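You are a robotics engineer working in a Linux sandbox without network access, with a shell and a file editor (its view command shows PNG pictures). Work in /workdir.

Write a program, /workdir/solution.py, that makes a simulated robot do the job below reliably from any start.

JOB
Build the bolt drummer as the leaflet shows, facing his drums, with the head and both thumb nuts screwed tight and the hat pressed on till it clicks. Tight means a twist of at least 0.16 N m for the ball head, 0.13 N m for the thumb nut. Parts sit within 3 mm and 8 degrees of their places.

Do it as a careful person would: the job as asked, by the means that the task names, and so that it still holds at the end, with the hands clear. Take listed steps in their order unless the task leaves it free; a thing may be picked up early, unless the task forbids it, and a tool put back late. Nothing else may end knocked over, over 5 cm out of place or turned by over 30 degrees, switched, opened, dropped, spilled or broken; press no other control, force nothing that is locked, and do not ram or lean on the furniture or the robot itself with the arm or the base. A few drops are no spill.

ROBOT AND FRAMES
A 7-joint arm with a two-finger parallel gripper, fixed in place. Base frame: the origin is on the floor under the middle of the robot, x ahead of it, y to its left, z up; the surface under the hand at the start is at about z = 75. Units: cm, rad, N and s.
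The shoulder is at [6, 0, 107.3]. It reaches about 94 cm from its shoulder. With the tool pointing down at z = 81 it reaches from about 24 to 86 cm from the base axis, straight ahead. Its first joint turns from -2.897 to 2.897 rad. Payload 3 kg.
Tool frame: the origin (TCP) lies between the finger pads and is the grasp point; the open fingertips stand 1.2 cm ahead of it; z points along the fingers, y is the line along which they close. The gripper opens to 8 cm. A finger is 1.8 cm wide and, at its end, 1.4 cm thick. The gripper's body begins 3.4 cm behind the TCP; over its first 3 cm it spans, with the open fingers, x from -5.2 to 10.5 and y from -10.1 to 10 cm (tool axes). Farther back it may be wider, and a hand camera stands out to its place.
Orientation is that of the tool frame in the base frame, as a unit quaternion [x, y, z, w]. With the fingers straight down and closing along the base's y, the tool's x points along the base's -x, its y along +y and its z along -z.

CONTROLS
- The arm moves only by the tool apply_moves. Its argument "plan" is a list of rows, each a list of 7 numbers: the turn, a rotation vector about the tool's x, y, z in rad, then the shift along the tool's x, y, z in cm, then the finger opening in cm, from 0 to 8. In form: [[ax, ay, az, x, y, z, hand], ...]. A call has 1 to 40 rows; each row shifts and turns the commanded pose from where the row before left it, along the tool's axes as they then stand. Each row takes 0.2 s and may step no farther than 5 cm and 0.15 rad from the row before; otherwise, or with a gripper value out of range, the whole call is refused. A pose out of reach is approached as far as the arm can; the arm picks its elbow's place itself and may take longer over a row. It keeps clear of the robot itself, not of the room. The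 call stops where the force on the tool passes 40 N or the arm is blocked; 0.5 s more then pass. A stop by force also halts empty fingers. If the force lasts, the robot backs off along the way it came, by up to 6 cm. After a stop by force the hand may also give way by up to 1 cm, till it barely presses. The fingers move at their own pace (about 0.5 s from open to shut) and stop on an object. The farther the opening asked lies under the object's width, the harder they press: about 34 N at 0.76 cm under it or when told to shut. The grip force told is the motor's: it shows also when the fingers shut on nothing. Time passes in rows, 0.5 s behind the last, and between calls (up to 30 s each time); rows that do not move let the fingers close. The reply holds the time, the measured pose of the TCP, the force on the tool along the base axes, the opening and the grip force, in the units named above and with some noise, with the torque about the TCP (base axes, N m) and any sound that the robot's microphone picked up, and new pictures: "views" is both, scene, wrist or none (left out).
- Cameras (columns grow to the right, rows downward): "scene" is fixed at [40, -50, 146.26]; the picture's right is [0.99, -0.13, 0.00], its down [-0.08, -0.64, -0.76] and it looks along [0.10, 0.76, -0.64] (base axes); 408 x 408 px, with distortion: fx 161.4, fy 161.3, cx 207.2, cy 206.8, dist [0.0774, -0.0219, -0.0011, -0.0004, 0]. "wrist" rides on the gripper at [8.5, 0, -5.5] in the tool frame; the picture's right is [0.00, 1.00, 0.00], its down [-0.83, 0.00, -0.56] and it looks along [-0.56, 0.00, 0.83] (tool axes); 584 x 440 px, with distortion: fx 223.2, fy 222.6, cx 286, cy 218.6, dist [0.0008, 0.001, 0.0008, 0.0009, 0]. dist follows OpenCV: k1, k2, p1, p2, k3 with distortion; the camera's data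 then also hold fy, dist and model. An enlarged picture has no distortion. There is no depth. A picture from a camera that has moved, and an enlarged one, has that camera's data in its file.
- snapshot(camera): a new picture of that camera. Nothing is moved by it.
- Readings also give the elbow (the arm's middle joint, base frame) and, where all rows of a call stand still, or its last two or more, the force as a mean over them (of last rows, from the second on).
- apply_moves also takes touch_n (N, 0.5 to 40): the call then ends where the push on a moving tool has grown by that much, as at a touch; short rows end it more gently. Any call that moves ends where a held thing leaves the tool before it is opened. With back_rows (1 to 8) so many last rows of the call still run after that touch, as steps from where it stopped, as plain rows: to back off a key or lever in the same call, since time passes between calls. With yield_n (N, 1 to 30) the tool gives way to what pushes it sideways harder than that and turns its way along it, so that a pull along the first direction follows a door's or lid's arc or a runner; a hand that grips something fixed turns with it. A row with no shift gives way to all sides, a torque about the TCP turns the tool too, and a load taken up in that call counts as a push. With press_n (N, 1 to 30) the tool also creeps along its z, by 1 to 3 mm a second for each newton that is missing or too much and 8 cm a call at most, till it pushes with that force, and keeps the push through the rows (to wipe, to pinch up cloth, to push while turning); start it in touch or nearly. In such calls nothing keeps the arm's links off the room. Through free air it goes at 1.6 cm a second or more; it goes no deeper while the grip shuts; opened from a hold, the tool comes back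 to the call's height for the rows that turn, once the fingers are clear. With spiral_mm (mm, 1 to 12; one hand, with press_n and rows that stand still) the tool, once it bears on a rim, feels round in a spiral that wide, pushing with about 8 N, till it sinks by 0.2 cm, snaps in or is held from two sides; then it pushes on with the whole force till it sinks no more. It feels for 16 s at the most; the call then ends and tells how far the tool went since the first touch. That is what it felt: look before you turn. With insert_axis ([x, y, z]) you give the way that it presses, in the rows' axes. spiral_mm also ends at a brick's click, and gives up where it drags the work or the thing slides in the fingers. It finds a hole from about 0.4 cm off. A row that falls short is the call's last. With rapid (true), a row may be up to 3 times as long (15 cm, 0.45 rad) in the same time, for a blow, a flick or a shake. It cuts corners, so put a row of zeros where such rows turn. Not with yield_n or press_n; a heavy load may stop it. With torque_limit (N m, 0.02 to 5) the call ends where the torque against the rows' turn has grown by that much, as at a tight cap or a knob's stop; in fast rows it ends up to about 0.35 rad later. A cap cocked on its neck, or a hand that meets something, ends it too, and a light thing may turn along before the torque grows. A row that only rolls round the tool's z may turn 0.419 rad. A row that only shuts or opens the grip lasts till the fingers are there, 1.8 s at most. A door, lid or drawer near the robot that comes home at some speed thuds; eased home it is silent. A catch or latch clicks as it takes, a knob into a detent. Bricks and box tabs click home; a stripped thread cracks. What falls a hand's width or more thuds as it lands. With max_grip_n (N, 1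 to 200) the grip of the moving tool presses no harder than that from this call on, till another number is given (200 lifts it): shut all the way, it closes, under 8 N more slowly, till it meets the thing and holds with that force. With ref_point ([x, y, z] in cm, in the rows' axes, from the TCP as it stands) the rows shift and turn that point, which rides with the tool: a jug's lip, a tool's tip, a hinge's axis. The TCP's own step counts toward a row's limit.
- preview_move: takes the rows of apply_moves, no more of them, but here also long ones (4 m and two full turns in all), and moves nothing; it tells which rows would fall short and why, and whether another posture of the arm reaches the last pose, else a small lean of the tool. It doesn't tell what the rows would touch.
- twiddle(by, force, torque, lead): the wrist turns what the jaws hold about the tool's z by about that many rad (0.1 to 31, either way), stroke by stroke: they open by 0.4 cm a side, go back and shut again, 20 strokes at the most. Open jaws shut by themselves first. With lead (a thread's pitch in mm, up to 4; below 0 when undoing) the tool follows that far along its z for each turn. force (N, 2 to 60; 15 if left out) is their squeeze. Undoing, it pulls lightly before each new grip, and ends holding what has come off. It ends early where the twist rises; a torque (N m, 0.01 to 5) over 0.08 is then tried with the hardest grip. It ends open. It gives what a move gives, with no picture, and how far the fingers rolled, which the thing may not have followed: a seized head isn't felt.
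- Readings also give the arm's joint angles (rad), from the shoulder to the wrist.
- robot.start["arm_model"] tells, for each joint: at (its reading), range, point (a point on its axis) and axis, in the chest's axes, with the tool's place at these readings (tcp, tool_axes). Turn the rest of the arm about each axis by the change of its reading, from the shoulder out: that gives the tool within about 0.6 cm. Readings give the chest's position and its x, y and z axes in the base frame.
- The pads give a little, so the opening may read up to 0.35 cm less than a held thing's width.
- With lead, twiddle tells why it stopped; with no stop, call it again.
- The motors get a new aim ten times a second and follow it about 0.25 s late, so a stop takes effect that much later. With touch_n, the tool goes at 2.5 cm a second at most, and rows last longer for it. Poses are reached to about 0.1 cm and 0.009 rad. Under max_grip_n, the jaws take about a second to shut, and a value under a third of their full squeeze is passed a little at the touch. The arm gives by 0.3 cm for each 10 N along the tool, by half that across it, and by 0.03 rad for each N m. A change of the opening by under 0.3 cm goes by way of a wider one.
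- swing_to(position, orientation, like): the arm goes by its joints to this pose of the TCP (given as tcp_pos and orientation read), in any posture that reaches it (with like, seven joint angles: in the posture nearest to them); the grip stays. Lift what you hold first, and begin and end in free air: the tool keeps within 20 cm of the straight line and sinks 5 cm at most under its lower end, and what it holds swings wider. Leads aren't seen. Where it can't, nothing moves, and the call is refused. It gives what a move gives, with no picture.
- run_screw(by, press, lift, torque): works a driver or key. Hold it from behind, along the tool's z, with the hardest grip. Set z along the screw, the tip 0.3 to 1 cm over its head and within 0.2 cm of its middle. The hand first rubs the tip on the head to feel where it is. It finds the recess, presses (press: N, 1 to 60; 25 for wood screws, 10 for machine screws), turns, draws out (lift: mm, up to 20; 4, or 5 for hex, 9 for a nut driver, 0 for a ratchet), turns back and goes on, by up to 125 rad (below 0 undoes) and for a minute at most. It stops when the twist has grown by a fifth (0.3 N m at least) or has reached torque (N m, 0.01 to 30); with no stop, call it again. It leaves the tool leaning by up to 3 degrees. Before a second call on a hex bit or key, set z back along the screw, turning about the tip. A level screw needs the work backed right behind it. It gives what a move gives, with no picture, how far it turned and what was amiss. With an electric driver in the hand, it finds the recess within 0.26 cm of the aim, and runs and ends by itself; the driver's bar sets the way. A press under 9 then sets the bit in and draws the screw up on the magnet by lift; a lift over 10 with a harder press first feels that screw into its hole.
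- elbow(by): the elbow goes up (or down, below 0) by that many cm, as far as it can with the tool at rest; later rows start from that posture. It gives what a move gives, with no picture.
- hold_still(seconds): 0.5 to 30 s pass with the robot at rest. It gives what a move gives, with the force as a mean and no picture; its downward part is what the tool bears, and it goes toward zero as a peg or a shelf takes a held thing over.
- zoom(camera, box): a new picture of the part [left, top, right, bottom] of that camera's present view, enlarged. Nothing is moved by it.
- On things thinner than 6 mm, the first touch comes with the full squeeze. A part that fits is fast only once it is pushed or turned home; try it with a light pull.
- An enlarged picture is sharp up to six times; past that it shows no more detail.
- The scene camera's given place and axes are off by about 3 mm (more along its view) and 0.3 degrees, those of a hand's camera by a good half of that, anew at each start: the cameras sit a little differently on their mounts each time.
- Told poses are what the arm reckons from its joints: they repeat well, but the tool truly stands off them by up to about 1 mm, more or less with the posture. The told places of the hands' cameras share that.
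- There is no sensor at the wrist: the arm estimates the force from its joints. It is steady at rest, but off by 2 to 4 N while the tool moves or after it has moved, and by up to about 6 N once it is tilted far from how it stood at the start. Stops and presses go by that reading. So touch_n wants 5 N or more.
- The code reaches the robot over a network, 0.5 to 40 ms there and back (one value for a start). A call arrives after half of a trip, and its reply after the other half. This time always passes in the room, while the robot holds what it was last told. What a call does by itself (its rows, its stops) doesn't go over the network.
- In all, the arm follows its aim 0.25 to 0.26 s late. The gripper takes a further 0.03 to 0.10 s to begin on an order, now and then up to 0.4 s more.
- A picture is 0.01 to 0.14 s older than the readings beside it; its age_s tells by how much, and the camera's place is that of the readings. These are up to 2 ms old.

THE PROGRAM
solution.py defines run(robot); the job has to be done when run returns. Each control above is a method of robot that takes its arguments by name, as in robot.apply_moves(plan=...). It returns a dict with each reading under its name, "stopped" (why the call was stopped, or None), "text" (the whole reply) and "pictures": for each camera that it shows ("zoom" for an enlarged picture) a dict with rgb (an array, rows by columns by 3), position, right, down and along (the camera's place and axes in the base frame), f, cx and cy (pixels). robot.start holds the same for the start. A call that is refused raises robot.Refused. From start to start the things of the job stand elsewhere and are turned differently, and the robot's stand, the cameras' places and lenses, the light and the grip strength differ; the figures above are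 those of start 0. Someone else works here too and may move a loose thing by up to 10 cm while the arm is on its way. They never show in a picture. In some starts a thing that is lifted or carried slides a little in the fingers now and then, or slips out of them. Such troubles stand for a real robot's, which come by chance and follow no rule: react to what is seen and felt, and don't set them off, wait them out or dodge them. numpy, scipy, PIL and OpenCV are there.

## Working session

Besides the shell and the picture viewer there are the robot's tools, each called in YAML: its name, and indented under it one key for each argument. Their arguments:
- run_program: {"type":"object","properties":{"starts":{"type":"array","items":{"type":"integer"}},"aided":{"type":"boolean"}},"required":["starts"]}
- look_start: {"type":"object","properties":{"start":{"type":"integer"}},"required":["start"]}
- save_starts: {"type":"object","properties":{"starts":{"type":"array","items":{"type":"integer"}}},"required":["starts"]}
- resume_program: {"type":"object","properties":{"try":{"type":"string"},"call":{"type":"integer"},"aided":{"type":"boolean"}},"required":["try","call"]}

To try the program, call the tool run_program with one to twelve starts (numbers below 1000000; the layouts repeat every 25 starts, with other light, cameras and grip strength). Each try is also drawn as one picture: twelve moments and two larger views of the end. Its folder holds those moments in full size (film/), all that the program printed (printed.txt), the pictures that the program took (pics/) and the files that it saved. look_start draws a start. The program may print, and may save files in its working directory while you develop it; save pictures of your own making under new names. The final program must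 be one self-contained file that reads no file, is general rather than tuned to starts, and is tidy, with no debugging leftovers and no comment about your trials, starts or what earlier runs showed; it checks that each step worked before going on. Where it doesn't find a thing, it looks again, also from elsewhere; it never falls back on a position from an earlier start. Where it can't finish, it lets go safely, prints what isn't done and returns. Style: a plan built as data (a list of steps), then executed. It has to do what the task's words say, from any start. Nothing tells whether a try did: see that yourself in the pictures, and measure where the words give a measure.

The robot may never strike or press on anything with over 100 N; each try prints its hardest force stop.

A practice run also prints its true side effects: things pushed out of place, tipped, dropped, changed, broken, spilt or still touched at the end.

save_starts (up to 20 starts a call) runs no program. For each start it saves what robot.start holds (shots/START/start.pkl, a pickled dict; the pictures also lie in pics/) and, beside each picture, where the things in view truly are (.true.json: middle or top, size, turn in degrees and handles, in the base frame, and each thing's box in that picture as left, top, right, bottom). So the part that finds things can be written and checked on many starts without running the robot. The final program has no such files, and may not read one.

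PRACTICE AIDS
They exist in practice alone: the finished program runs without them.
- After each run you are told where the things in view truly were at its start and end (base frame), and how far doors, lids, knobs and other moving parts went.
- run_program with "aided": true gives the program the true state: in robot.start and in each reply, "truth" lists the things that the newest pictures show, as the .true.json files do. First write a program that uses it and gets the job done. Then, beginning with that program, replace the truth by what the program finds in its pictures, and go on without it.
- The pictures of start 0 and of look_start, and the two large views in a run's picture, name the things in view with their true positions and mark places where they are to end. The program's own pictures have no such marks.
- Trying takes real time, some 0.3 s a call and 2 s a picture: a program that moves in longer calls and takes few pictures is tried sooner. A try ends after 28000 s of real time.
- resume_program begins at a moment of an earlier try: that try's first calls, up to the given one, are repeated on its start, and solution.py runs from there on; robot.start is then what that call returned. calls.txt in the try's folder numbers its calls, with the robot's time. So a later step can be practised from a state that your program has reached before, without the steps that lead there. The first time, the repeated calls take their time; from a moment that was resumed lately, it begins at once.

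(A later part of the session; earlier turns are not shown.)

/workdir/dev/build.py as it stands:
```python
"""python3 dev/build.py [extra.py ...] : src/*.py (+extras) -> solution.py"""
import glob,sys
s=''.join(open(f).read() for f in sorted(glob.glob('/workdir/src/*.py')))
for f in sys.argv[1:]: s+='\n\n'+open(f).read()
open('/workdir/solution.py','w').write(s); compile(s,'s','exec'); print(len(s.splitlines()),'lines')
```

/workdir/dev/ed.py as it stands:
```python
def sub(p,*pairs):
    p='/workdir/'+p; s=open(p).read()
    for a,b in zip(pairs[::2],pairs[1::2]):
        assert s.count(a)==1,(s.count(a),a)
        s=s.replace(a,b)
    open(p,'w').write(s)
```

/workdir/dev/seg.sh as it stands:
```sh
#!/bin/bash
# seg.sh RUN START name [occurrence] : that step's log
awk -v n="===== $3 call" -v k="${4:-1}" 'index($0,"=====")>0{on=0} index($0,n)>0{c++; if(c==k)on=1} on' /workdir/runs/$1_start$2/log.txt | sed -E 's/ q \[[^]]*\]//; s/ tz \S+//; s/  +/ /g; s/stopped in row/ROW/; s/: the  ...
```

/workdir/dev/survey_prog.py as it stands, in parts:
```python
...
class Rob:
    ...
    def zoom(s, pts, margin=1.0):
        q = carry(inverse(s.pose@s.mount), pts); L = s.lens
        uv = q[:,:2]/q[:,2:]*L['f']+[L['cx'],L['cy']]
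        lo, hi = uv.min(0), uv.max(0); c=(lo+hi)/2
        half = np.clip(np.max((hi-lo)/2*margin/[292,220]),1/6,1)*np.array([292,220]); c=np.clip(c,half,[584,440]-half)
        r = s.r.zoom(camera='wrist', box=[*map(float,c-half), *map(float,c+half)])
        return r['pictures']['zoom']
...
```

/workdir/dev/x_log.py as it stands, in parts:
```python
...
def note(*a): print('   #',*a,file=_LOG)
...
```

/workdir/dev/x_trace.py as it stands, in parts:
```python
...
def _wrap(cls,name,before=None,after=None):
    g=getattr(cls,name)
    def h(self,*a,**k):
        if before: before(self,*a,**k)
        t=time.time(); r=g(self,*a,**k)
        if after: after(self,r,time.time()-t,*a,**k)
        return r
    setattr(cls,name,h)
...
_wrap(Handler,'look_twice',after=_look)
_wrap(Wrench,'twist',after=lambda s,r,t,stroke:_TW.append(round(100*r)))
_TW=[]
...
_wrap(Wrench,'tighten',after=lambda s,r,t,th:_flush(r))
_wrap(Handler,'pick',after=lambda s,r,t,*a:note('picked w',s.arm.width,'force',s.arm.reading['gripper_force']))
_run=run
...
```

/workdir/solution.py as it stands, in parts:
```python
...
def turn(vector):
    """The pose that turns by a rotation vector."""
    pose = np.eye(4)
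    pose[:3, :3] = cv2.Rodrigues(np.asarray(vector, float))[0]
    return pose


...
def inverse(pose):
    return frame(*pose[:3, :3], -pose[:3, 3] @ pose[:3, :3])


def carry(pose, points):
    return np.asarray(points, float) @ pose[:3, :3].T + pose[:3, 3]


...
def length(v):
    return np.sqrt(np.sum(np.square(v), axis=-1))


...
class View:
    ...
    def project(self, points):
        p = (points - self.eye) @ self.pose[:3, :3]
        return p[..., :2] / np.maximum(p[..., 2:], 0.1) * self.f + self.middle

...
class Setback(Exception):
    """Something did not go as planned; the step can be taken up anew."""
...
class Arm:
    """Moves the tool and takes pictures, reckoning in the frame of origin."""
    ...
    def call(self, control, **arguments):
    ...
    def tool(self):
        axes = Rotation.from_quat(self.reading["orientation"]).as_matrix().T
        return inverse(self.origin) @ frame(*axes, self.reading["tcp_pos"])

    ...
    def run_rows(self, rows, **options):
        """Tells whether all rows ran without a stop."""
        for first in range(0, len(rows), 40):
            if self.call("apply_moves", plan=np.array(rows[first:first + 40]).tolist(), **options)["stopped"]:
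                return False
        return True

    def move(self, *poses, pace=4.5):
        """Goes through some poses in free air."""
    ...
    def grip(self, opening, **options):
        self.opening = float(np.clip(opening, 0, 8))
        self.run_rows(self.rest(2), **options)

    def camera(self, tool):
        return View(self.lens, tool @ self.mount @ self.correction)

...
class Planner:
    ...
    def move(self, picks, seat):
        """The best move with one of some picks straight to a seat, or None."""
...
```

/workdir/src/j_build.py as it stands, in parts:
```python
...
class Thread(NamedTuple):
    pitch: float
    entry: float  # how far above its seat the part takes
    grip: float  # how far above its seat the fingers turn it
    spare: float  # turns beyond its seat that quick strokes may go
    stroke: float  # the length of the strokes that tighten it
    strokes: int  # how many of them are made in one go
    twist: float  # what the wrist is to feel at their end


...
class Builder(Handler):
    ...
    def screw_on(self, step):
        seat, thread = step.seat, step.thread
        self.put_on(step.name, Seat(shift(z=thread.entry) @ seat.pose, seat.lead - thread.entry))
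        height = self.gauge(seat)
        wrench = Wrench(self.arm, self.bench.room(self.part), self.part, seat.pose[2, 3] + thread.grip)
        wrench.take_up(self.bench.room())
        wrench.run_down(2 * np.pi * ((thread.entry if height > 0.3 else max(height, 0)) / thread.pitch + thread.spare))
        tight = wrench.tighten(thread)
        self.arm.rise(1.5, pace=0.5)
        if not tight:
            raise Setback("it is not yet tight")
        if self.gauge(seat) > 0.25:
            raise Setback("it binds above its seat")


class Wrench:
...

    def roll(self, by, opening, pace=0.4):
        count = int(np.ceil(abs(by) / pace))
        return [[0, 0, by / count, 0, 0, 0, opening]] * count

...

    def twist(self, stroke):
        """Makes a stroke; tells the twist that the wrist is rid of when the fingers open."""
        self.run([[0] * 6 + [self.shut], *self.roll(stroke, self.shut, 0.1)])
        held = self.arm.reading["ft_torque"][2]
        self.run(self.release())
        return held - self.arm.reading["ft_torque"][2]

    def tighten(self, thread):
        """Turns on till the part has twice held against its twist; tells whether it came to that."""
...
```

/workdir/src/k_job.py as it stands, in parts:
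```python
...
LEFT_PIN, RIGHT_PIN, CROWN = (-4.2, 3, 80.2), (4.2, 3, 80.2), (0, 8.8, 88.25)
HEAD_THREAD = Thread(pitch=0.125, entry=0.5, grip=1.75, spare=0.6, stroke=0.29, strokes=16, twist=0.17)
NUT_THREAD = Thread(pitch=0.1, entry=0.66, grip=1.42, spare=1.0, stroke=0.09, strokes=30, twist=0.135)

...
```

View /workdir/runs/033_start22/film.png

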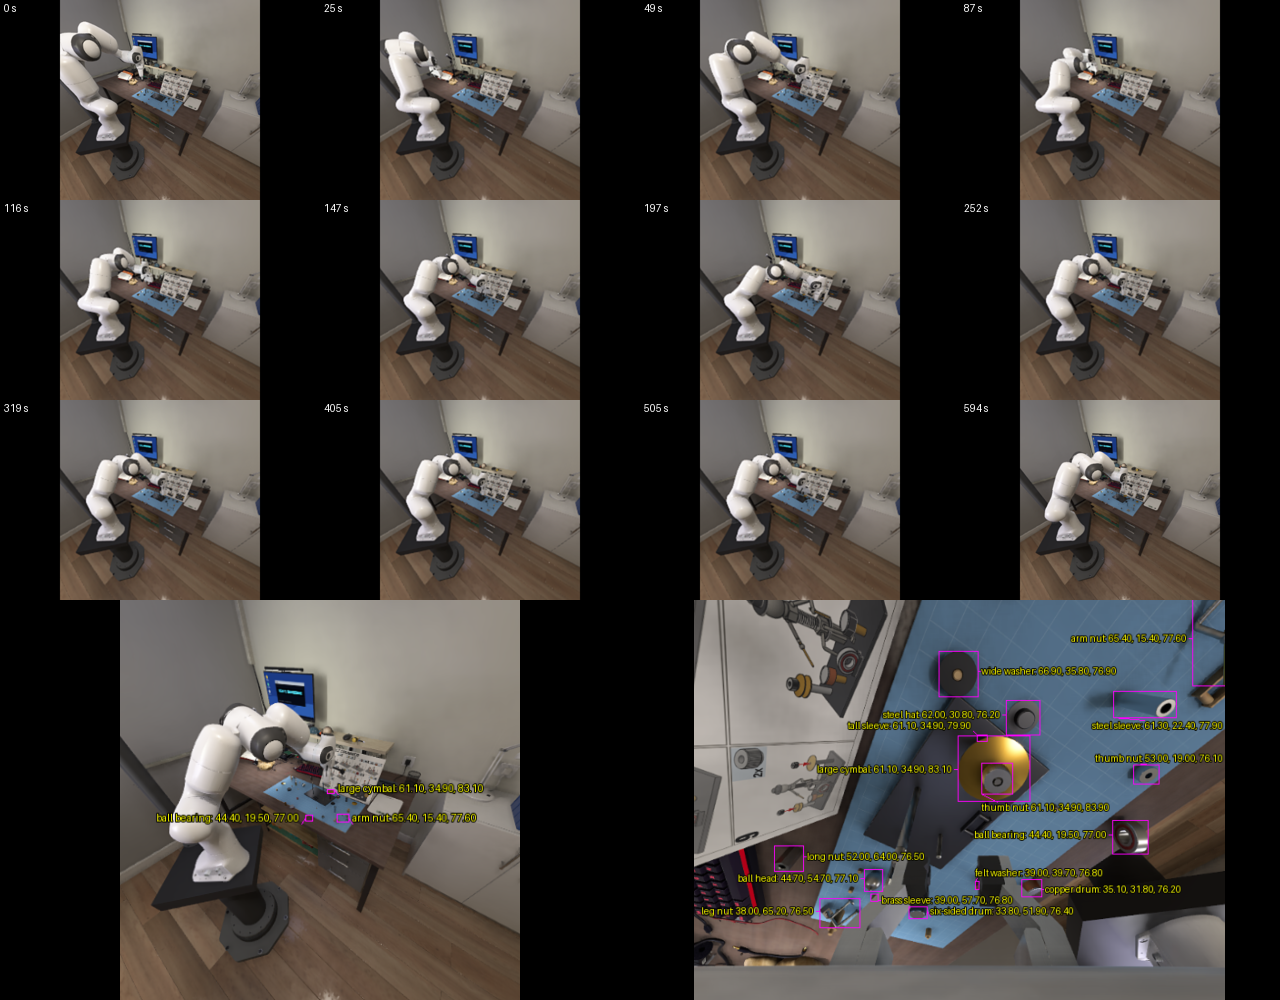

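```bash
cd /workdir; sed -n 135,265p src/c_parts.py; grep -n "PLINTH\|FITTINGS\|BASE\|RACK\|HERE\|ground_under\|PLATE" src/[f-k]*.py | cut -c1-170
```

```text
        tips=((0, 1, -0.3), *mirrored(0.55, 0.5, -0.66), (0, -0.6, -1), *mirrored(1, 0.1, 0.4))),
    "arm nut": Kind(
        Shape(hexagon(1.7, 1.1), *ARMS, bore=nut_bore(0.44, 1.1, 0.08)),
        [Pinch(Z * 0.6, Y, 1.7), Pinch((0, -1.2, -0.84), X, 5.55, 0.3)],
        [(0, 1.05, -1), (0, 0.11, -1), (0, 0.5, -1), (0, -0.5, 1)],
        limb_pinches(ARMS[:2] + ARMS[5:7]), stands=((0, 1.05, -1),), sides=1,
        falls=(OVER, (0, 1, 0), *mirrored(0.72, 0.41, 0.56), *mirrored(0.5, 1, 0)),
        tips=((0, 1, -0.35), *mirrored(1, 1, -0.6), (0, -1, -0.58))),
    "ball head": Kind(
        Shape(Rod((0, 0, 1.5), (0, 0, 1.5), 1.25), Lathe((0.42, 0), (0.7, 0), (0.7, 1), (0.42, 1)),
              Lathe((0, 2), (0.72, 2), (0.72, 2.52), (0.25, 2.52), (0.25, 2.85), (0.17, 3.05), (0, 3.05)),
              bore=Lathe((0.26, 2.52), (1, 2.52), (1, 3), (0.26, 3))),
        [Pinch(Z * 1.5, X, 2.5)], [UP, (1, 0, -0.2), (1, 0, 1.1)],
        [Pinch(Z * 1.5, unit(X + Z * slope), 2.5, 0.5) for slope in (-0.5, -0.35, -0.2, 0.2, 0.35, 0.5)]),
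    "hat": Kind(
        Shape(Lathe((0, 0), (1.5, 0), (1.5, 0.16), (0.805, 0.16), (0.805, 1.06), (0.705, 1.16), (0, 1.16))),
        [Pinch(Z * 0.75, X, 1.61), Pinch(Z * 0.08, X, 3.0, 0.5)], [UP, (1, 0, 0.75), OVER],
        tips=((1, 0, -0.55), (1, 0, 0.75))),
}


@dataclass(eq=False)
class Part:
    name: str
    pose: np.ndarray
    support: float = 0.0  # the share of its outline that was seen
    proof: float = 0.0  # the length of that in cm, less what chance would give

    @property
    def worth(self):
        return self.proof * self.support

    @property
    def certain(self):
        return self.support > 0.4 and self.proof > 8

    @property
    def kind(self):
        return KIT[self.name]

    @property
    def body(self):
        return self.kind.shape, self.pose

    @property
    def middle(self):
        return carry(self.pose, Z * self.kind.height / 2)


# ---------------------------------------------------------------- the work place
# All is reckoned in the frame of the blue board: from its middle, x to the right, y toward the leaflet.

DESK, BOARD, PLATE = 75.0, 75.6, 76.6  # heights
FRONT = -21.7  # the desk's near edge
HERE = np.eye(4)


def post(x, y, radius, top):
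    """A steel post with a threaded tip."""
    neck = top - 2 * radius - 0.58
    return Lathe((0, PLATE), (radius - 0.015, PLATE), (radius - 0.015, neck), (radius, neck), (radius, top - radius / 2),
                 (radius - 0.1, top), (0, top), at=shift(x, y))


def cradle(side):
    wall = [(x, 0.7 + side[0] * y, z) for x in (-1.8, 1.8)
            for y, z in ((0.66, PLATE), (0.94, PLATE), (0.94, 77.43), (0.78, 77.43), (0.66, 77.25))]
    roller = Lathe((0, -0.2), (0.3, -0.2), (0.3, 1.6), (0, 1.6), at=shift(side[0] * 1.43, 0, 76.93) @ turn(-X * deg(90)))
    pin = Lathe((0, PLATE), (0.285, PLATE), (0.285, 80.08), (0.195, 80.2), (0, 80.2), at=shift(side[0] * 4.2, 3))
    return [Block(wall), roller, pin]


def peg(x, y, radius, shoulder, top):
    """A wooden peg; a part rests on its shoulder."""
    foot = [(2.1 * radius, BOARD), (2.1 * radius, shoulder)] if shoulder > BOARD else []
    profile = (0, BOARD), *foot, (radius, shoulder), (radius, top - 0.1), (radius - 0.08, top), (0, top)
    return Shape(Lathe(*profile, at=shift(x, y)))


PLATE_BLOCK = Block(np.vstack([corners((-10, 10), (-1, 11), (BOARD, PLATE - 0.08)),
                               corners((-9.92, 9.92), (-0.92, 10.92), (PLATE,))]))
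IRONS = [post(0, 8.8, 0.4, 86.6), post(-8.21, 6.6, 0.3, 83.46), post(8.21, 6.6, 0.3, 84.49), *both_sides(cradle)]
PLINTH = Shape(PLATE_BLOCK, *IRONS)
PEGS = [(-28.5, 10, 0.38, 78.8, 79.6), (-20, 10, 0.38, BOARD, 76.4), (-14.5, 10, 0.36, BOARD, 76.2),
        (15, 10, 0.37, 76.8, 77.35), (21.5, 10, 0.38, BOARD, 76.4), (27.5, 10, 0.28, 77.0, 77.4),
        (-29, 1, 0.28, 77.0, 77.4), (-21.5, 2.5, 0.28, BOARD, 76.4), (-15, 2.5, 0.28, BOARD, 76.4),
        (27.5, 1.5, 0.38, 77.6, 78.4), (20.5, -3.5, 0.28, BOARD, 76.4), (-27, -7.5, 0.28, 77.0, 77.4),
        (-7.5, -7, 0.27, 76.4, 76.8), (9, -7, 0.28, BOARD, 76.4)]
RACK = Shape(*(box((23.7, 27.3), y, (BOARD, 76.4)) for y in ((-10.45, -10.15), (-8.85, -8.55))),
             *(box(x, (-10.2, -8.8), (BOARD, 76.25)) for x in ((23.8, 24.35), (26.65, 27.2))))
FITTINGS = [(shape, HERE) for shape in (*map(Shape, IRONS), *(peg(*p) for p in PEGS), RACK)]
GROUND = [box((-150, 58), (FRONT, 80), (60, DESK)), box((-34, 34), (-14.5, 14.5), (DESK, BOARD)), PLATE_BLOCK]
BASE = Shape(*GROUND[1:], *IRONS, *(peg(*p).solids[0] for p in PEGS))
NEIGHBOURS = [Block([(x, y, z) for x in (-5.2, 35.7) for y, z in ((15.6, DESK), (30.8, 101.5), (45, 101.5), (45, DESK))]),
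              box((-42, -5), (22, 37), (DESK, 78.5)),  # the leaflet, then the keyboard,
              box((36, 54), (8.7, 31), (DESK, 77.7)),  # the scale and what stands behind them
              box((-150, 60), (37, 80), (DESK, 130))]


def ground_under(points, margin=0.0):
    x, y = np.abs(points[..., 0]) - margin, points[..., 1]
    on_plate, on_board = (x < 10) & (np.abs(y - 5) < 6 + margin), (x < 34) & (np.abs(y) < 14.5 + margin)
    return np.where(on_plate, PLATE, np.where(on_board, BOARD, DESK))


# ---------------------------------------------------------------- the hand, in the tool's frame

def pad_edges(opening):
    """The edges of the finger pads that the wrist camera sees."""
    lines = [[(0.9, 0.953, 0.7), (0.9, 0.949, -0.6)], [(0.9, 1.35, -0.706), (0.9, 1.0, -0.706)],
             [(0.8, 0.811, -0.712), (-0.8, 0.811, -0.712)], [(-0.86, 0.75, -0.671), (-0.86, 0.1, -0.671)],
             [(0.765, 0.1, 0.96), (0.765, 1.3, 0.96)]]
    return Shape(*[Wire(*(line + Y * opening / 2) * (1, side, 1)) for line in lines for side in (-1, 1)])


@cache
def fingers(opening):
    finger = np.vstack([corners((-0.9, 0.9), (0, 1.4), (1.2,)), corners((-0.92, 0.92), (0, 1.5), (-0.7,)),
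                        corners((-1.1, 1.1), (0.3, 2.8), (-3.4,))])
    return Shape(*[Block((finger + Y * opening / 2) * (1, side, 1)) for side in (-1, 1)])


def slab(half_width, *profile):
    return Block([(x, y, z) for x, z in profile for y in (-half_width, half_width)])


HAND = [slab(10.2, *((side * x, z) for side in (-1, 1) for x, z in ((1.7, -3.4), (2.2, -5), (2.7, -11)))),
        slab(1.7, (-5.3, -4.4), (-2, -4.4), (-2, -11), (-5.3, -11)),
        slab(2.3, (9.4, -4.8), (7.4, -6.2), (9.1, -8.5), (11, -7.2)),
        slab(2.3, (2, -9), (7.6, -6.4), (9.1, -8.5), (2, -12)),
        Block(np.vstack([ring(Z * z, Z, 5.2, 4)[0] for z in (-11, -27)]))]
src/f_reach.py:81:        self.points = np.vstack([carry(pose, shape.cloud) for shape, pose in FITTINGS + bodies])
src/f_reach.py:100:                         (ground_under(rim, margin) + margin - rim[:, 2]).max())
src/h_bench.py:19:    return shift(*carry(pose, PLINTH.centre) - carry(yaw, PLINTH.centre)) @ yaw
src/h_bench.py:85:            whole += [arm.look(BASE.cloud)] if len(whole) < 2 else []
src/h_bench.py:86:            close.append(arm.look(about(PLINTH.centre, 9)))
src/h_bench.py:89:        board = fit(BASE, board, whole, loose((0.002, 0.002, 0.03), (0.6, 0.6, 0.2)), 1.2).pose
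src/h_bench.py:90:        places = [carry(fit(PLINTH, board, [view], loose(0.004, 0.3), 0.5).pose, PLINTH.centre) for view in close]
src/h_bench.py:95:        match = fit(BASE, board, views, loose((0.002, 0.002, 0.02), 0.4), 0.8)
src/i_plan.py:95:        return (ground_under(points) + 0.1 - points[..., 2]).max(-1, initial=0)
src/i_plan.py:185:        free = np.minimum(KDTree(self.room.points[:, :2]).query(grid[:, :2])[0], PLATE_BLOCK.distance(grid + 0.5 * Z))
src/j_build.py:87:        views, covers = [view.reduced(part.middle) for view in views], FITTINGS + bench.bodies(part)
src/j_build.py:145:        shape, pose = next((part.body for part in self.bench.built if gap_to(tip, [part.body]) < 0.1), (PLINTH, HERE))
src/j_build.py:296:        covers = FITTINGS + self.bench.bodies(part)
src/k_job.py:17:    on(LEFT_PIN, PLATE, "brass sleeve"),
src/k_job.py:18:    on(RIGHT_PIN, PLATE, "brass sleeve"),
src/k_job.py:19:    on(CENTRE_POST, PLATE, "long nut"),
src/k_job.py:25:    on(RIGHT_POST, PLATE, "tall sleeve"),
src/k_job.py:26:    on(LEFT_POST, PLATE, "steel sleeve"),
```

```bash
cd /workdir; for s in 16 11 25 0; do echo "== $s"; grep -E " twidd " runs/033_start$s/log.txt | sed -E 's/  +/ /g' | cut -c1-200; done; echo; awk '/sector/{on=1} /TWISTS/{on=0} on' runs/033_start22/log.txt | sed -E 's/  +/ /g' | cut -c1-130 | head -24
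```

```text
== 16
229 twidd 0 by=0.6 torque=0.13 force=60 t 436.2 [ 8.28 6.59 84.8 ] w 2.81 q [ 0.9 0.6 0.1 1.8 -0.1 0.7 -1.9] f [ 0. 2. -2.] tz 0.01 the twist at the wrist rose to the torque asked for
232 twidd 0 by=0.6 torque=0.16 force=60 t 449.9 [ 8.34 6.63 84.82] w 2.81 q [ 0.8 0.6 0.1 1.8 -0.1 0.7 -1.9] f [-1. 1. -0.] tz 0.1 the twist at the wrist rose to the torque asked for
235 twidd 0 by=0.6 torque=0.2 force=60 t 464.9 [ 8.32 6.61 84.83] w 2.81 q [ 0.7 0.6 0.2 1.8 -0.2 0.7 -1.5] f [-1. 0. 0.] tz -0.01 
238 twidd 0 by=0.6 torque=0.4 force=60 t 472.1 [ 8.25 6.56 84.75] w 2.81 q [ 0.7 0.6 0.3 1.8 -0.2 0.7 -1.5] f [-1. 1. 0.] tz 0.12 
241 twidd 0 by=0.6 torque=0.4 force=60 t 478.9 [ 8.29 6.62 84.83] w 2.81 q [ 0.6 0.6 0.4 1.8 -0.3 0.8 -1.5] f [-1. 0. -0.] tz 0.05 
== 11
222 twidd 0 by=0.6 torque=0.13 force=60 t 412.0 [ 8.23 6.56 84.84] w 2.79 q [ 0.6 0.6 0.1 1.8 -0.1 0.7 -2. ] f [ 0. 0. -1.] tz -0.12 the twist at the wrist rose to the torque asked for
225 twidd 0 by=0.6 torque=0.16 force=60 t 425.2 [ 8.17 6.51 84.78] w 2.79 q [ 0.6 0.6 0.2 1.8 -0.1 0.7 -2. ] f [ 1. 1. -2.] tz -0.15 the twist at the wrist rose to the torque asked for
228 twidd 0 by=0.6 torque=0.2 force=60 t 440.5 [ 8.37 6.61 84.78] w 2.79 q [ 0.5 0.6 0.3 1.8 -0.2 0.7 -1.5] f [ 1. 1. -1.] tz -0.1 
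231 twidd 0 by=0.6 torque=0.4 force=60 t 448.6 [ 8.19 6.64 84.8 ] w 2.79 q [ 0.4 0.6 0.4 1.8 -0.3 0.7 -1.5] f [ 1. 0. -1.] tz -0.07 
234 twidd 0 by=0.6 torque=0.4 force=60 t 456.0 [ 8.19 6.63 84.8 ] w 2.79 q [ 0.4 0.6 0.4 1.8 -0.4 0.8 -1.4] f [-0. 1. -2.] tz -0.01 
== 25
203 twidd 0 by=0.6 torque=0.13 force=60 t 376.3 [ 8.28 6.59 84.87] w 2.77 q [ 0.7 0.4 0.1 2.2 -0. 0.6 -2.2] f [ 0. -2. -0.] tz 0.14 the twist at the wrist rose to the torque asked for
206 twidd 0 by=0.6 torque=0.16 force=60 t 389.0 [ 8.31 6.62 84.76] w 2.77 q [ 0.7 0.4 0.1 2.2 -0. 0.6 -2.2] f [ 1. -0. 0.] tz 0.15 the twist at the wrist rose to the torque asked for
209 twidd 0 by=0.6 torque=0.2 force=60 t 403.4 [ 8.18 6.62 84.78] w 2.77 q [ 0.6 0.4 0.2 2.2 -0.1 0.6 -1.5] f [ 0. -2. 0.] tz 0.06 
212 twidd 0 by=0.6 torque=0.4 force=60 t 411.5 [ 8.24 6.6 84.77] w 2.77 q [ 0.5 0.4 0.3 2.2 -0.2 0.6 -1.5] f [ 2. -0. -1.] tz 0.02 
215 twidd 0 by=0.6 torque=0.4 force=60 t 419.5 [ 8.25 6.63 84.76] w 2.77 q [ 0.4 0.4 0.4 2.2 -0.3 0.6 -1.5] f [ 2. -1. -0.] tz -0.03 
== 0
201 twidd 0 by=0.6 torque=0.13 force=60 t 377.9 [ 8.22 6.62 84.82] w 2.78 q [ 0.7 0.4 0. 2.2 -0. 0.6 -2.2] f [-1. 0. -0.] tz 0.05 the twist at the wrist rose to the torque asked for
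204 twidd 0 by=0.6 torque=0.16 force=60 t 390.5 [ 8.21 6.61 84.83] w 2.78 q [ 0.7 0.4 0.1 2.2 -0. 0.6 -2.2] f [ 0. 1. -1.] tz 0.18 the twist at the wrist rose to the torque asked for
207 twidd 0 by=0.6 torque=0.2 force=60 t 402.9 [ 8.2 6.6 84.84] w 2.78 q [ 0.7 0.4 0.1 2.2 -0. 0.6 -2.1] f [-0. 1. -0.] tz 0.11 the twist at the wrist rose to the torque asked for
210 twidd 0 by=0.6 torque=0.4 force=60 t 410.0 [ 8.26 6.6 84.8 ] w 2.78 q [ 0.6 0.4 0.2 2.2 -0.1 0.6 -1.6] f [-1. 1. -1.] tz 0.17 
213 twidd 0 by=0.6 torque=0.4 force=60 t 417.4 [ 8.24 6.62 84.8 ] w 2.78 q [ 0.5 0.4 0.3 2.2 -0.2 0.6 -1.5] f [-0. 1. 0.] tz 0.07 

 # sector 2.95
141 apply 31 t 234.7 [ 8.32 6.59 87.78] w 2.39 q [ 0.6 0.6 0.1 1.8 -0. 0.8 -2.2] f [2. 0. 1.] tz 0.16 
142 apply 2 t 235.6 [ 8.24 6.54 87.79] w 2.39 q [ 0.6 0.6 0.1 1.8 -0. 0.8 -2.2] f [ 1. 1. -0.] tz 0.12 
143 apply 2 t 236.5 [ 8.18 6.64 87.79] w 2.39 q [ 0.6 0.6 0.1 1.8 -0. 0.8 -2.2] f [-0. 0. -2.] tz 0.14 
144 apply 2 max_grip_n=200 t 237.4 [ 8.19 6.64 87.8 ] w 2.39 q [ 0.6 0.6 0.1 1.8 -0. 0.8 -2.2] f [ 0. -0. -1.] tz 0.16 
145 apply 11 touch_n=7 t 240.2 [ 8.18 6.68 84.88] w 2.39 q [ 0.6 0.6 0.1 1.8 -0. 0.8 -2.2] f [ 1. -0. 1.] tz 0.24 
146 apply 2 t 241.1 [ 8.23 6.59 84.82] w 2.39 q [ 0.6 0.6 0.1 1.8 -0. 0.7 -2.2] f [ 0. -1. -1.] tz 0.31 
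147 apply 23 t 246.6 [ 8.19 6.49 84.78] w 2.39 q [ 0.6 0.6 0.1 1.8 -0.1 0.7 -2.2] f [1. 0. 0.] tz 0.29 
148 apply 23 t 252.1 [ 8.23 6.53 84.77] w 2.39 q [ 0.6 0.6 0. 1.8 -0. 0.7 -2.2] f [-1. 1. 0.] tz -0.17 
149 apply 23 t 257.6 [ 8.2 6.56 84.78] w 2.39 q [ 0.6 0.6 0. 1.8 -0. 0.7 -2.2] f [ 0. -0. -0.] tz 0.24 
150 apply 23 t 263.2 [ 8.18 6.54 84.8 ] w 2.42 q [ 0.6 0.6 0. 1.8 -0. 0.7 -2.2] f [ 1. 1. -0.] tz 0.08 
151 apply 23 t 268.7 [ 8.27 6.51 84.82] w 2.42 q [ 0.6 0.6 0. 1.8 -0. 0.7 -2.2] f [-0. -1. -0.] tz 0.19 
152 apply 23 t 274.2 [ 8.26 6.54 84.8 ] w 2.39 q [ 0.6 0.6 0. 1.8 -0. 0.7 -2.2] f [-0. 1. 0.] tz 0.26 
153 apply 23 t 279.7 [ 8.21 6.56 84.77] w 2.39 q [ 0.6 0.6 0.1 1.8 -0. 0.7 -2.2] f [-0. -0. 1.] tz 0.26 
154 apply 23 t 285.3 [ 8.21 6.52 84.79] w 2.39 q [ 0.6 0.6 0. 1.8 -0. 0.7 -2.2] f [-1. 1. -0.] tz 0.04 
155 apply 23 t 290.8 [ 8.19 6.56 84.77] w 2.39 q [ 0.6 0.6 0.1 1.8 -0. 0.7 -2.2] f [ 1. 1. -0.] tz 0.13 
156 apply 23 t 296.3 [ 8.19 6.54 84.81] w 2.39 q [ 0.6 0.6 0.1 1.8 -0. 0.7 -2.2] f [-0. 2. -1.] tz 0.24 
157 apply 23 t 301.8 [ 8.18 6.54 84.72] w 2.37 q [ 0.6 0.6 0.1 1.8 -0. 0.7 -2.2] f [-0. -0. -1.] tz 0.15 
158 apply 23 t 307.6 [ 8.21 6.52 84.76] w 2.39 q [ 0.6 0.6 0. 1.8 -0. 0.7 -2.2] f [ 0. -2. 1.] tz 0.02 
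159 apply 23 t 313.1 [ 8.22 6.52 84.77] w 2.39 q [ 0.6 0.6 0. 1.8 -0. 0.7 -2.2] f [-1. -0. -1.] tz 0.03 
160 apply 23 t 318.6 [ 8.25 6.54 84.8 ] w 2.39 q [ 0.6 0.6 0. 1.8 -0. 0.7 -2.2] f [ 1. -0. -1.] tz 0.13 
161 apply 23 t 324.1 [ 8.18 6.49 84.75] w 2.42 q [ 0.6 0.6 0. 1.8 -0. 0.7 -2.2] f [-1. 1. -1.] tz 0.08 
162 apply 23 t 329.5 [ 8.23 6.53 84.77] w 2.34 q [ 0.6 0.6 0. 1.8 -0. 0.7 -2.2] f [ 2. 0. -1.] tz -0.08 
163 apply 23 t 334.8 [ 8.2 6.53 84.79] w 2.34 q [ 0.6 0.6 0. 1.8 -0. 0.7 -2.2] f [-1. -1. -2.] tz 0.0 
```

```bash
cd /workdir; grep -h "# sector" runs/03[12]_start*/log.txt | sort | uniq -c | sort -k4 -n | head -5; python3 - <<'E'
import sys; sys.path.insert(0,'dev')
from ed import sub
s=open('src/j_build.py').read()
a=s.index("    def twist(self, stroke):")
s=s[:a]+'''    def tighten(self, twist):
        """Has the wrist try the part in the middle of the free angle; tells whether it held against that twist."""
        stroke = min(self.angle, 0.6)
        for margin in (1.2, 1.1, 1.03):
            self.arm.move(self.start @ turn(Z * (self.angle - stroke) / 2))
            reply = self.arm.call("twiddle", by=stroke, force=60, torque=margin * twist)
            if "rose to the torque asked for" in reply["text"]:
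                return True
        return False
'''
open('src/j_build.py','w').write(s)
sub('src/j_build.py',
'''    spare: float  # turns beyond its seat that quick strokes may go
    stroke: float  # the length of the strokes that tighten it
    strokes: int  # how many of them are made in one go
    twist: float  # what the wrist is to feel at their end
''','''    spare: float  # turns beyond its seat that quick strokes may go
    twist: float  # what it must hold against, in N m
''',
"tight = wrench.tighten(thread)","tight = wrench.tighten(thread.twist)")
s=open('src/j_build.py').read()
a=s.index("    def roll(self, by, opening, pace=0.4):"); b=s.index("    def tighten(self, twist):")
s=s[:a]+'''    def stroke(self, by):
        """The rows that grip, bear down a little and turn, then open and go back."""
        count = int(np.ceil(by / 0.4))
        forth = [[0, 0, 0], [0, 0.06, 0], *[[by / count, 0, 0]] * count, [0, 0, 0]]
        back = [[0, 0, 0]] * 2 + [[0, -0.06, 0], *[[-by / count, 0, 0]] * count, [0, 0, 0]]
        return [[0, 0, roll, 0, 0, down, opening] for rows, opening in ((forth, self.shut), (back, self.opened))
                for roll, down, _ in rows]

    def run_down(self, angle):
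        count = int(np.ceil(angle / self.angle))
        for _ in range(count):
            if not self.arm.run_rows(self.stroke(angle / count)):
                trouble = self.arm.reading["stopped"]
                self.arm.grip(self.opened)
                raise Setback(trouble)

'''+s[b:]
s=s.replace('''        forth = [[0, 0, 0], [0, 0.06, 0], *[[by / count, 0, 0]] * count, [0, 0, 0]]
        back = [[0, 0, 0]] * 2 + [[0, -0.06, 0], *[[-by / count, 0, 0]] * count, [0, 0, 0]]
        return [[0, 0, roll, 0, 0, down, opening] for rows, opening in ((forth, self.shut), (back, self.opened))
                for roll, down, _ in rows]
''','''        forth = [(0, 0), (0, 0.06), *[(by / count, 0)] * count, (0, 0)]
        back = [(0, 0), (0, 0), (0, -0.06), *[(-by / count, 0)] * count, (0, 0)]
        return [[0, 0, roll, 0, 0, down, opening]
                for rows, opening in ((forth, self.shut), (back, self.opened)) for roll, down in rows]
''')
open('src/j_build.py','w').write(s)
sub('src/k_job.py',"spare=0.6, stroke=0.29, strokes=16, twist=0.17)","spare=0.6, twist=0.16)","spare=1.0, stroke=0.09, strokes=30, twist=0.135)","spare=1.0, twist=0.13)")
t=open('dev/x_trace.py').read()
a=t.index("_wrap(Wrench,'twist'"); b=t.index("_wrap(Handler,'pick'")
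t=t[:a]+'''_call=Arm.call
def _yaws(arm):
    if 'truth' not in arm.robot.start: return ''
    P=arm.tool[:3,3]; c=arm.camera(arm.tool).project(P-Z*.6); r=arm.robot.zoom(camera='wrist',box=[float(c[0]-50),float(c[1]-45),float(c[0]+50),float(c[1]+30)])
    return [(t['name'],t.get('yaw')) for t in r['truth'] if length((carry(inverse(arm.origin),t['centre'])-P)[:2])<2.6 and t['name'] in('thumb nut','ball head','arm nut','leg nut')]
def _tcall(self,control,**a):
    if control!='twiddle': return _call(self,control,**a)
    y=_yaws(self); r=_call(self,control,**a); note('TWIDDLE',round(a['torque'],3),'STOP' if 'rose to' in r['text'] else 'no',y,'->',_yaws(self),'q3',round(r['joint angles'][2],2)); return r
Arm.call=_tcall
_wrap(Wrench,'run_down',after=lambda s,r,t,a:note('RUNDOWN q3',round(s.arm.reading['joint angles'][2],2),'off',(s.arm.tool-s.start)[:3,3].round(2)))
'''+t[b:]
open('dev/x_trace.py','w').write(t)
E
sed -n '/^class Wrench/,$p' src/j_build.py; python3 dev/build.py dev/x_log.py dev/x_trace.py; python3 -m pyflakes solution.py 2>/dev/null | head
for a in "39 thumb nut" "41 ball head"; do set -- $a; s=$1; shift; grep -n -m1 -B3 "RECOVER" runs/032_start$s/log.txt | cut -c1-200; done
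```

```text
      1    # sector 1.0
      2    # sector 1.05
      1    # sector 1.1
      3    # sector 1.15
      4    # sector 1.2
class Wrench:
    """The upright hand turning a part on its post, stroke by stroke, within the angle that is free for it."""

    def __init__(self, arm, room, part, z):
        self.arm, width = arm, part.kind.pinches[0].width
        self.shut, self.opened = max(width - 1.0, 0), width + 0.6
        out = part.pose[:3, 3] - arm.shoulder
        tools = [downward(np.arctan2(out[1], out[0]) - roll, (*part.pose[:2, 3], z)) for roll in np.arange(-3.2, 1.7, 0.05)]
        free = np.isfinite(arm.strain(tools)) & [room.headroom(tool, self.opened, 0.15) <= 0 for tool in tools]
        runs = [list(run) for is_free, run in groupby(range(len(tools)), free.__getitem__) if is_free]
        run = max(runs, key=len, default=[])
        if len(run) < 8:
            raise Failure(f"there is no room to turn the {part.name}")
        spare = max((len(run) - 60) // 2, 0)
        self.start, self.angle = tools[run[spare]], 0.05 * (len(run) - 1 - 2 * spare)

    def take_up(self, room):
        self.arm.opening = self.opened
        self.arm.travel(shift(z=3) @ self.start, room)
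        self.arm.settle(shift(z=3) @ self.start)
        self.arm.grip(self.opened, max_grip_n=HARDEST)
        self.arm.feel(self.start, 0.3)
        self.arm.settle(self.start)

    def stroke(self, by):
        """The rows that grip, bear down a little and turn, then open and go back."""
        count = int(np.ceil(by / 0.4))
        forth = [(0, 0), (0, 0.06), *[(by / count, 0)] * count, (0, 0)]
        back = [(0, 0), (0, 0), (0, -0.06), *[(-by / count, 0)] * count, (0, 0)]
        return [[0, 0, roll, 0, 0, down, opening]
                for rows, opening in ((forth, self.shut), (back, self.opened)) for roll, down in rows]

    def run_down(self, angle):
        count = int(np.ceil(angle / self.angle))
        for _ in range(count):
            if not self.arm.run_rows(self.stroke(angle / count)):
                trouble = self.arm.reading["stopped"]
                self.arm.grip(self.opened)
                raise Setback(trouble)

    def tighten(self, twist):
        """Has the wrist try the part in the middle of the free angle; tells whether it held against that twist."""
        stroke = min(self.angle, 0.6)
        for margin in (1.2, 1.1, 1.03):
            self.arm.move(self.start @ turn(Z * (self.angle - stroke) / 2))
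            reply = self.arm.call("twiddle", by=stroke, force=60, torque=margin * twist)
            if "rose to the torque asked for" in reply["text"]:
                return True
        return False
2234 lines
1014-675 apply 2 t 1112.8 [10.18 -4.93 82.23] w 4.29 q [ 0.6  0.5 -0.   2.1 -0.   0.7 -0.2] f [-2.  1. -1.] tz -0.16 
1015-676 zoom
1016-   # inspect sup 0.05 proof -2.3 d [-0.01  0.    0.  ] rot [-0. -0. -0.] at [10.16 -4.94 75.59] z[-0. -0.  1.] yaw 0.1
1017:   # RECOVER Setback('it is not where it was seen')
743-464 apply 2 t 755.0 [-13.34   9.17  82.58] w 5.02 q [ 1.1  0.9  0.1  1.3 -0.1  0.9 -0.6] f [-0. -0.  2.] tz 0.07 
744-465 zoom [ball head [-20.77   4.81  76.95] tilt 0 turn 54]
745-   # inspect sup 0.05 proof -2.2 d [-0.  0.  0.] rot [ 0. -0. -0.] at [-14.11   9.78  75.6 ] z[-0.02 -0.01  1.  ] yaw -0.1
746:   # RECOVER Setback('it is not where it was seen')
```

```bash
cd /workdir; W=175 dev/seg.sh 032 29 "tall sleeve" | grep -v "^[0-9]* apply [0-9]* t" | head -40; echo ......; W=175 dev/seg.sh 032 38 "tall sleeve" | awk '{a[NR]=$0} /RECOVER/{for(i=NR-12;i<=NR+3;i++) if(i in a) print a[i]; exit}'
```

```text
 # ===== tall sleeve call 489 real 1553 clock 864.9
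 # plan tall sleeve cost 0.0 w 1.2 lean 0 direct t 0.0
 # inspect tall sleeve [-21.51 2.47 75.65] z[-0. -0. 1.] yaw 0.0
491 zoom [tall sleeve [-21.51 2.4 78.73] tilt 0 turn 0]
494 zoom [tall sleeve [-21.51 2.4 78.73] tilt 0 turn 0]
 # inspect sup 0.82 proof 11.0 d [-0.02 -0. -0.01] rot [-0. -0. 0.] at [-21.58 2.44 75.63] z[ 0. -0. 1.] yaw 0.0
 # seen [-21.57 2.44 75.64] z[ 0. -0. 1.] yaw 0.0 sup 0.75 proof 16.1
498 apply 2 max_grip_n=20.0 t 882.4 [-21.59 2.42 81.98] w 1.15 f [ 0. -2. 1.] 
 # picked w 1.15 force 16.7
 # seating lean 0 h 0.0 [ 8.19 6.59 82.94]
501 zoom [tall sleeve [ 2.6 3.52 93.13] tilt 0 turn 0]
504 zoom [tall sleeve [ 8.25 6.64 89.23] tilt 0 turn 0]
 # measure_hold sup 0.59 proof 5.3 d [-0.05 -0.04 -0.05] rot [ 0. -0.4 -0. ] at [ 8.19 6.62 86.09] z[-0.01 -0.01 1. ] yaw -0.0
 # measure_hold sup 0.58 proof 5.2 d [-0.05 -0.04 -0.07] rot [ 0. -0.4 -0. ] at [ 8.19 6.63 86.09] z[-0. -0.01 1. ] yaw -0.0
 # measure_hold sup 0.59 proof 5.3 d [-0.05 -0.04 -0.05] rot [ 0. -0.4 -0. ] at [ 8.19 6.62 86.09] z[-0.01 -0.01 1. ] yaw -0.0
 # measure_post sup 0.53 proof 29.6 d [-0.02 0.02 -0. ] rot [0.1 0. 0. ] at [-0.04 0.1 -0.01] z[ 0. -0. 1.] yaw 0.0
 # measure_post sup 0.53 proof 29.6 d [ 0.04 0.02 -0. ] rot [0.1 0. 0. ] at [-0.03 0.1 -0.01] z[ 0. -0. 1.] yaw 0.0
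 # seating lean 0 h 0.0 [ 8.26 6.63 82.99]
511 zoom [tall sleeve [ 8.13 6.63 79.73] tilt 0 turn -4]
 # gauge sup 0.60 proof 2.0 d [-0.06 0. 0.05] rot [ 0.3 -0.6 0. ] at [ 8.19 6.62 76.65] z[-0.01 -0. 1. ] yaw 0.0
 # gauge sup 0.49 proof 3.2 d [-0.03 0.02 -0.03] rot [ 0. -0.3 0. ] at [ 8.19 6.62 77.29] z[-0. -0. 1.] yaw 0.0
 # GAUGE tall sleeve 0.69 [ 0. -0.3 0. ]
 # RECOVER Setback('it does not lie on its seat')
 # plan tall sleeve cost 0.0 w 1.2 lean 0 direct t 0.0
 # inspect tall sleeve [ 8.19 6.62 77.29] z[-0. -0. 1.] yaw 0.0
514 zoom [tall sleeve [ 8.13 6.63 79.73] tilt 0 turn -4]
517 zoom [tall sleeve [ 8.13 6.63 79.73] tilt 0 turn -4]
 # inspect sup 0.54 proof 3.5 d [-0.02 0.01 -0. ] rot [-0. -0. -0.] at [ 8.18 6.66 76.68] z[-0. 0. 1.] yaw -0.0
 # seen [ 8.19 6.65 76.68] z[-0. 0. 1.] yaw -0.0 sup 0.52 proof 6.8
520 apply 2 max_grip_n=20.0 t 919.1 [ 8.16 6.68 83.07] w 1.15 f [ 0. 1. -0.] 
 # picked w 1.11 force 16.4
 # seating lean 0 h 0.0 [ 8.19 6.62 83. ]
523 zoom [tall sleeve [ 3.59 11.14 93.23] tilt 0 turn -6]
526 zoom [tall sleeve [ 8.2 6.56 89.23] tilt 0 turn -7]
 # measure_hold sup 0.67 proof 5.5 d [-0.06 0.03 -0.04] rot [-0.2 -0.3 -0. ] at [ 8.19 6.61 86.05] z[-0.01 0. 1. ] yaw -0.4
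 # measure_hold sup 0.67 proof 5.5 d [-0.06 0.03 -0.06] rot [-0.2 -0.3 -0. ] at [ 8.19 6.61 86.06] z[-0.01 0. 1. ] yaw -0.4
 # measure_hold sup 0.67 proof 5.5 d [-0.06 0.03 -0.04] rot [-0.2 -0.3 -0. ] at [ 8.19 6.61 86.05] z[-0.01 0. 1. ] yaw -0.4
 # measure_post sup 0.55 proof 32.3 d [ 0.02 0.01 -0.03] rot [ 0. -0. -0.] at [ 0.08 0.01 -0.03] z[-0. -0. 1.] yaw -0.0
 # measure_post sup 0.55 proof 32.3 d [ 0.02 0.01 -0.03] rot [ 0. -0. -0.] at [ 0.08 0.01 -0.03] z[-0. -0. 1.] yaw -0.0
 # seating lean 0 h 0.0 [ 8.27 6.58 83.03]
......
 # ===== tall sleeve call 324 real 1116 clock 571.8
 # plan tall sleeve cost 0.0 w 1.2 lean 0 direct t 0.0
 # inspect tall sleeve [-21.51 2.43 75.66] z[-0. 0. 1.] yaw 0.0
325 apply 40 t 576.7 [-4.9 5.91 90.31] w 3.66 f [ 0. -3. -1.] 
326 apply 16 t 578.2 [-4.73 5.93 90.33] w 3.66 f [ 0. -2. 1.] 
 # RECOVER Setback('the arm falls short of its aim')
```

```bash
cd /workdir; grep -n -E "^(31[89]|32[0-9]|33[0-3]) " runs/032_start38/log.txt | sed -E 's/  +/ /g' | cut -c1-170; grep -E "^32[56] " runs/032_start38/calls.txt | cut -c1-300; cat src/f_reach.py
```

```text
519:318 apply 5 t 561.9 [-0.03 8.88 88.68] w 1.86 q [ 0.5 0.4 0.2 2.2 -0.9 0. -2.4] f [ 1. -2. -0.] tz 0.01 
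520:319 apply 10 touch_n=7 t 564.5 [-0.02 8.88 87.52] w 1.86 q [ 0.6 0.4 0.1 2.2 -0.9 -0. -2.3] f [-1. -3. 0.] tz -0.05 
521:320 apply 15 touch_n=7 t 568.0 [-0.05 8.88 83.35] w 1.86 q [ 0.8 0.6 -0.1 2.1 -1. -0.1 -2.2] f [-1. -2. 1.] tz -0.09 
522:321 apply 2 t 569.1 [-0.04 8.87 83.35] w 2.75 q [ 0.8 0.6 -0.2 2.1 -1. -0.1 -2.1] f [ 0. -2. 1.] tz -0.04 
523:322 apply 4 t 570.4 [ 0.02 8.86 84.83] w 2.75 q [ 0.8 0.5 -0.1 2.2 -1. -0.1 -2.2] f [ 0. -1. 0.] tz -0.07 
524:323 apply 4 t 571.8 [ 0.04 8.83 90.26] w 2.75 q [ 0.5 0.4 0.2 2.2 -0.9 0. -2.4] f [ 1. -3. 1.] tz 0.0 
525:324 zoom [leg nut [-0.04 7.42 78.81] tilt 5 turn 1]
532:325 apply 40 t 576.7 [-4.9 5.91 90.31] w 3.66 q [-0.4 1.4 1.5 2. -1.5 1.4 -3.6] f [ 0. -3. -1.] tz -0.12 
533:326 apply 16 t 578.2 [-4.73 5.93 90.33] w 3.66 q [-0.4 1.4 1.5 2. -1.5 1.4 -3.6] f [ 0. -2. 1.] tz -0.14 
535:327 apply 3 t 579.5 [-4.49 5.92 93.27] w 3.66 q [-0.4 1.4 1.6 2. -1.5 1.4 -3.6] f [ 0. -1. -1.] tz -0.08 
536:328 apply 4 t 580.2 [-4.49 5.92 93.27] w 3.66 q [-0.4 1.4 1.6 2. -1.5 1.4 -3.6] f [ 0. -1. -1.] tz -0.08 
537:329 apply 19 t 581.1 [-4.6 5.76 93.38] w 3.66 q [-0.4 1.5 1.7 2. -1.6 1.5 -3.6] f [-1. -2. 0.] tz -0.07 
538:330 swing 0 t 586.8 [ 0.29 -5.28 104.04] w 3.66 q [ 0.8 -0.2 0. 2.3 0. 1. -0. ] f [-0. -0. -1.] tz -0.07 
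541:331 apply 25 t 592.4 [-21.54 -4.14 90.97] w 3.66 q [ 0.9 0.2 0.3 2.2 -0.1 0.7 -2.6] f [-0. -0. -1.] tz -0.01 
542:332 zoom [tall sleeve [-21.52 2.41 78.81] tilt 0 turn 0]
543:333 apply 4 t 593.7 [-21.46 2.43 89.29] w 3.66 q [ 0.9 0.4 0.3 2. -0.2 0.7 -2.6] f [-0. -0. -0.] tz 0.05 
325 576.7 s apply_moves
326 578.2 s apply_moves


# ---------------------------------------------------------------- what the arm can reach

SHOULDER = (6.0, 0.0, 0.0)  # from the chest
UPPER_ARM, FOREARM, WRIST_BACK, WRIST_ASIDE, FOREARM_BEND = 32.66, 39.28, 20.7, 8.8, deg(12.1)


def dot(a, b):
    return (a * b).sum(-1)


class Posture:
    """How the arm stands, with its elbow up, at each of some tool poses."""

    def __init__(self, tools, shoulder):
        x, z, tip = tools[..., :3, 0], tools[..., :3, 2], tools[..., :3, 3]
        aside = unit((tip - shoulder) * (1, 1, 0))
        for _ in range(6):
            self.wrist = tip - WRIST_BACK * z - WRIST_ASIDE * aside
            self.span, way = length(self.wrist - shoulder), unit(self.wrist - shoulder)
            left = unit(np.cross(Z, way))
            cosine = (FOREARM ** 2 + self.span ** 2 - UPPER_ARM ** 2) / (2 * FOREARM * self.span)
            dip = (np.arccos(np.clip(cosine, -1, 1)) + FOREARM_BEND)[..., None]
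            self.forearm = np.cos(dip) * way - np.sin(dip) * np.cross(way, left)
            aside = unit(self.forearm - dot(self.forearm, z)[..., None] * z)
        self.hinge = np.cross(aside, z)
        self.bend = np.arccos(np.clip(dot(self.forearm, z), -1, 1))
        self.swivel = np.arccos(np.clip(dot(self.hinge, left), -1, 1))
        self.roll = wrap(np.arctan2(dot(np.cross(x, aside), z), -dot(x, aside)) + 0.78) - 0.78

    @property
    def strain(self):
        """How awkward it is; infinite where the arm can't take it or would touch the room."""
        nearness = np.stack([(self.span - 67) / 4.8, (38 - self.span) / 12, (0.6 - self.bend) / 0.4,
                             (self.swivel - 1.1) / 0.85, (self.roll - 1.2) / 0.8, (-2.75 - self.roll) / 0.8])
        strain = (1.3 * np.maximum(nearness, 0) ** 2 + 100 * np.maximum(nearness - 0.75, 0) ** 2).sum(0)
        links = np.stack([self.wrist + 7 * self.hinge, self.wrist - 7 * self.hinge, self.wrist - 14 * self.forearm])
        gap = np.min([block.distance(links).min(0) for block in NEIGHBOURS] + [links[..., 2].min(0) - 78], 0)
        return np.where((nearness.max(0) < 1) & (gap > 7), strain, np.inf)


def way_between(a, b, shoulder):
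    """Tool poses from a to b that turn the wrist the way that stays within its range."""
    def split(pose):
        lean = aligning(-Z, pose[:3, 2])
        x = (inverse(lean) @ pose)[:3, 0]
        roll = Posture(pose, shoulder).roll
        return cv2.Rodrigues(lean[:3, :3])[0][:, 0], roll + wrap(azimuth(pose[:3, 3]) - np.arctan2(-x[1], -x[0]) - roll)

    def azimuth(point):
        return np.arctan2(point[1] - shoulder[1], point[0] - shoulder[0])

    (lean_a, roll_a), (lean_b, roll_b) = split(a), split(b)
    count = 2 + int(max(length(b[:3, 3] - a[:3, 3]) / 4, (abs(roll_b - roll_a) + length(lean_a) + length(lean_b)) / 0.12))
    for straightening in (0, 1):
        poses = []
        for t in np.linspace(0, 1, count):
            point = (1 - t) * a[:3, 3] + t * b[:3, 3]
            lean = ((1 - t) * lean_a + t * lean_b) * (1 - straightening * np.sin(np.pi * t))
            poses.append(shift(*point) @ turn(lean) @ downward(azimuth(point) - (1 - t) * roll_a - t * roll_b, (0, 0, 0)))
        if np.isfinite(Posture(np.array(poses), shoulder).strain).all():
            break
    return poses


# ---------------------------------------------------------------- keeping clear

def rise_past(planes, points):
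    """How far a convex body must rise to leave all of some points behind it."""
    up = np.where(np.abs(planes[:, 2]) < 1e-6, 1e-6, planes[:, 2])
    crossings = (points @ planes[:, :3].T + planes[:, 3]) / up
    enters, leaves = crossings[:, up > 0].max(1), crossings[:, up < 0].min(1)
    return leaves[enters < leaves].max(initial=-np.inf)


class Room:
    """The things that the hand keeps clear of: the fixed ones and the given bodies."""

    def __init__(self, bodies):
        self.points = np.vstack([carry(pose, shape.cloud) for shape, pose in FITTINGS + bodies])

    def plus(self, body):
        room = Room([body])
        room.points = np.vstack([self.points, carry(body[1], body[0].cloud)])
        return room

    def near(self, corners, margin):
        low, high = corners.min(0) - margin, corners.max(0) + margin
        x, y, z = self.points.T
        return self.points[(z > low[2]) & (x > low[0]) & (x < high[0]) & (y > low[1]) & (y < high[1])]

    def rise(self, tool, blocks, margin):
        """How far some blocks that ride on the tool must rise to be clear, there and all the way up."""
        needed = 0.0
        for block in blocks:
            rim, normals = carry(tool, block.rim), block.planes[:, :3] @ tool[:3, :3].T
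            planes = np.column_stack([normals, block.planes[:, 3] - normals @ tool[:3, 3] - margin])
            needed = max(needed, rise_past(planes, self.near(rim, margin)),
                         (ground_under(rim, margin) + margin - rim[:, 2]).max())
            for neighbour in NEIGHBOURS:
                if neighbour.distance(rim).min() < margin:
                    needed = max(needed, rise_past(neighbour.planes * (1, 1, -1, 1) - (0, 0, 0, margin), rim * (1, 1, -1)))
        return needed

    def headroom(self, tool, opening, margin=0.1):
        """How far the hand must rise to be clear; its body keeps more distance than its fingers."""
        return max(self.rise(tool, fingers(round(opening, 1)).solids, margin), self.rise(tool, HAND, margin + 0.2))

    def hides(self, point, camera):
        """Whether a camera misses a point, or sees it behind something that stands apart from it."""
        sight = Rod(point + 4 * unit(camera.eye - point), camera.eye, 0.4)
        return bool(not camera.shows(point, 20) or sight.distance(self.points).min() < 0)

    def touches(self, tool, blocks, margin):
        back = inverse(tool)
        return any(block.distance(carry(back, self.near(carry(tool, block.rim), margin))).min(initial=np.inf) < margin
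                   for block in blocks)
```

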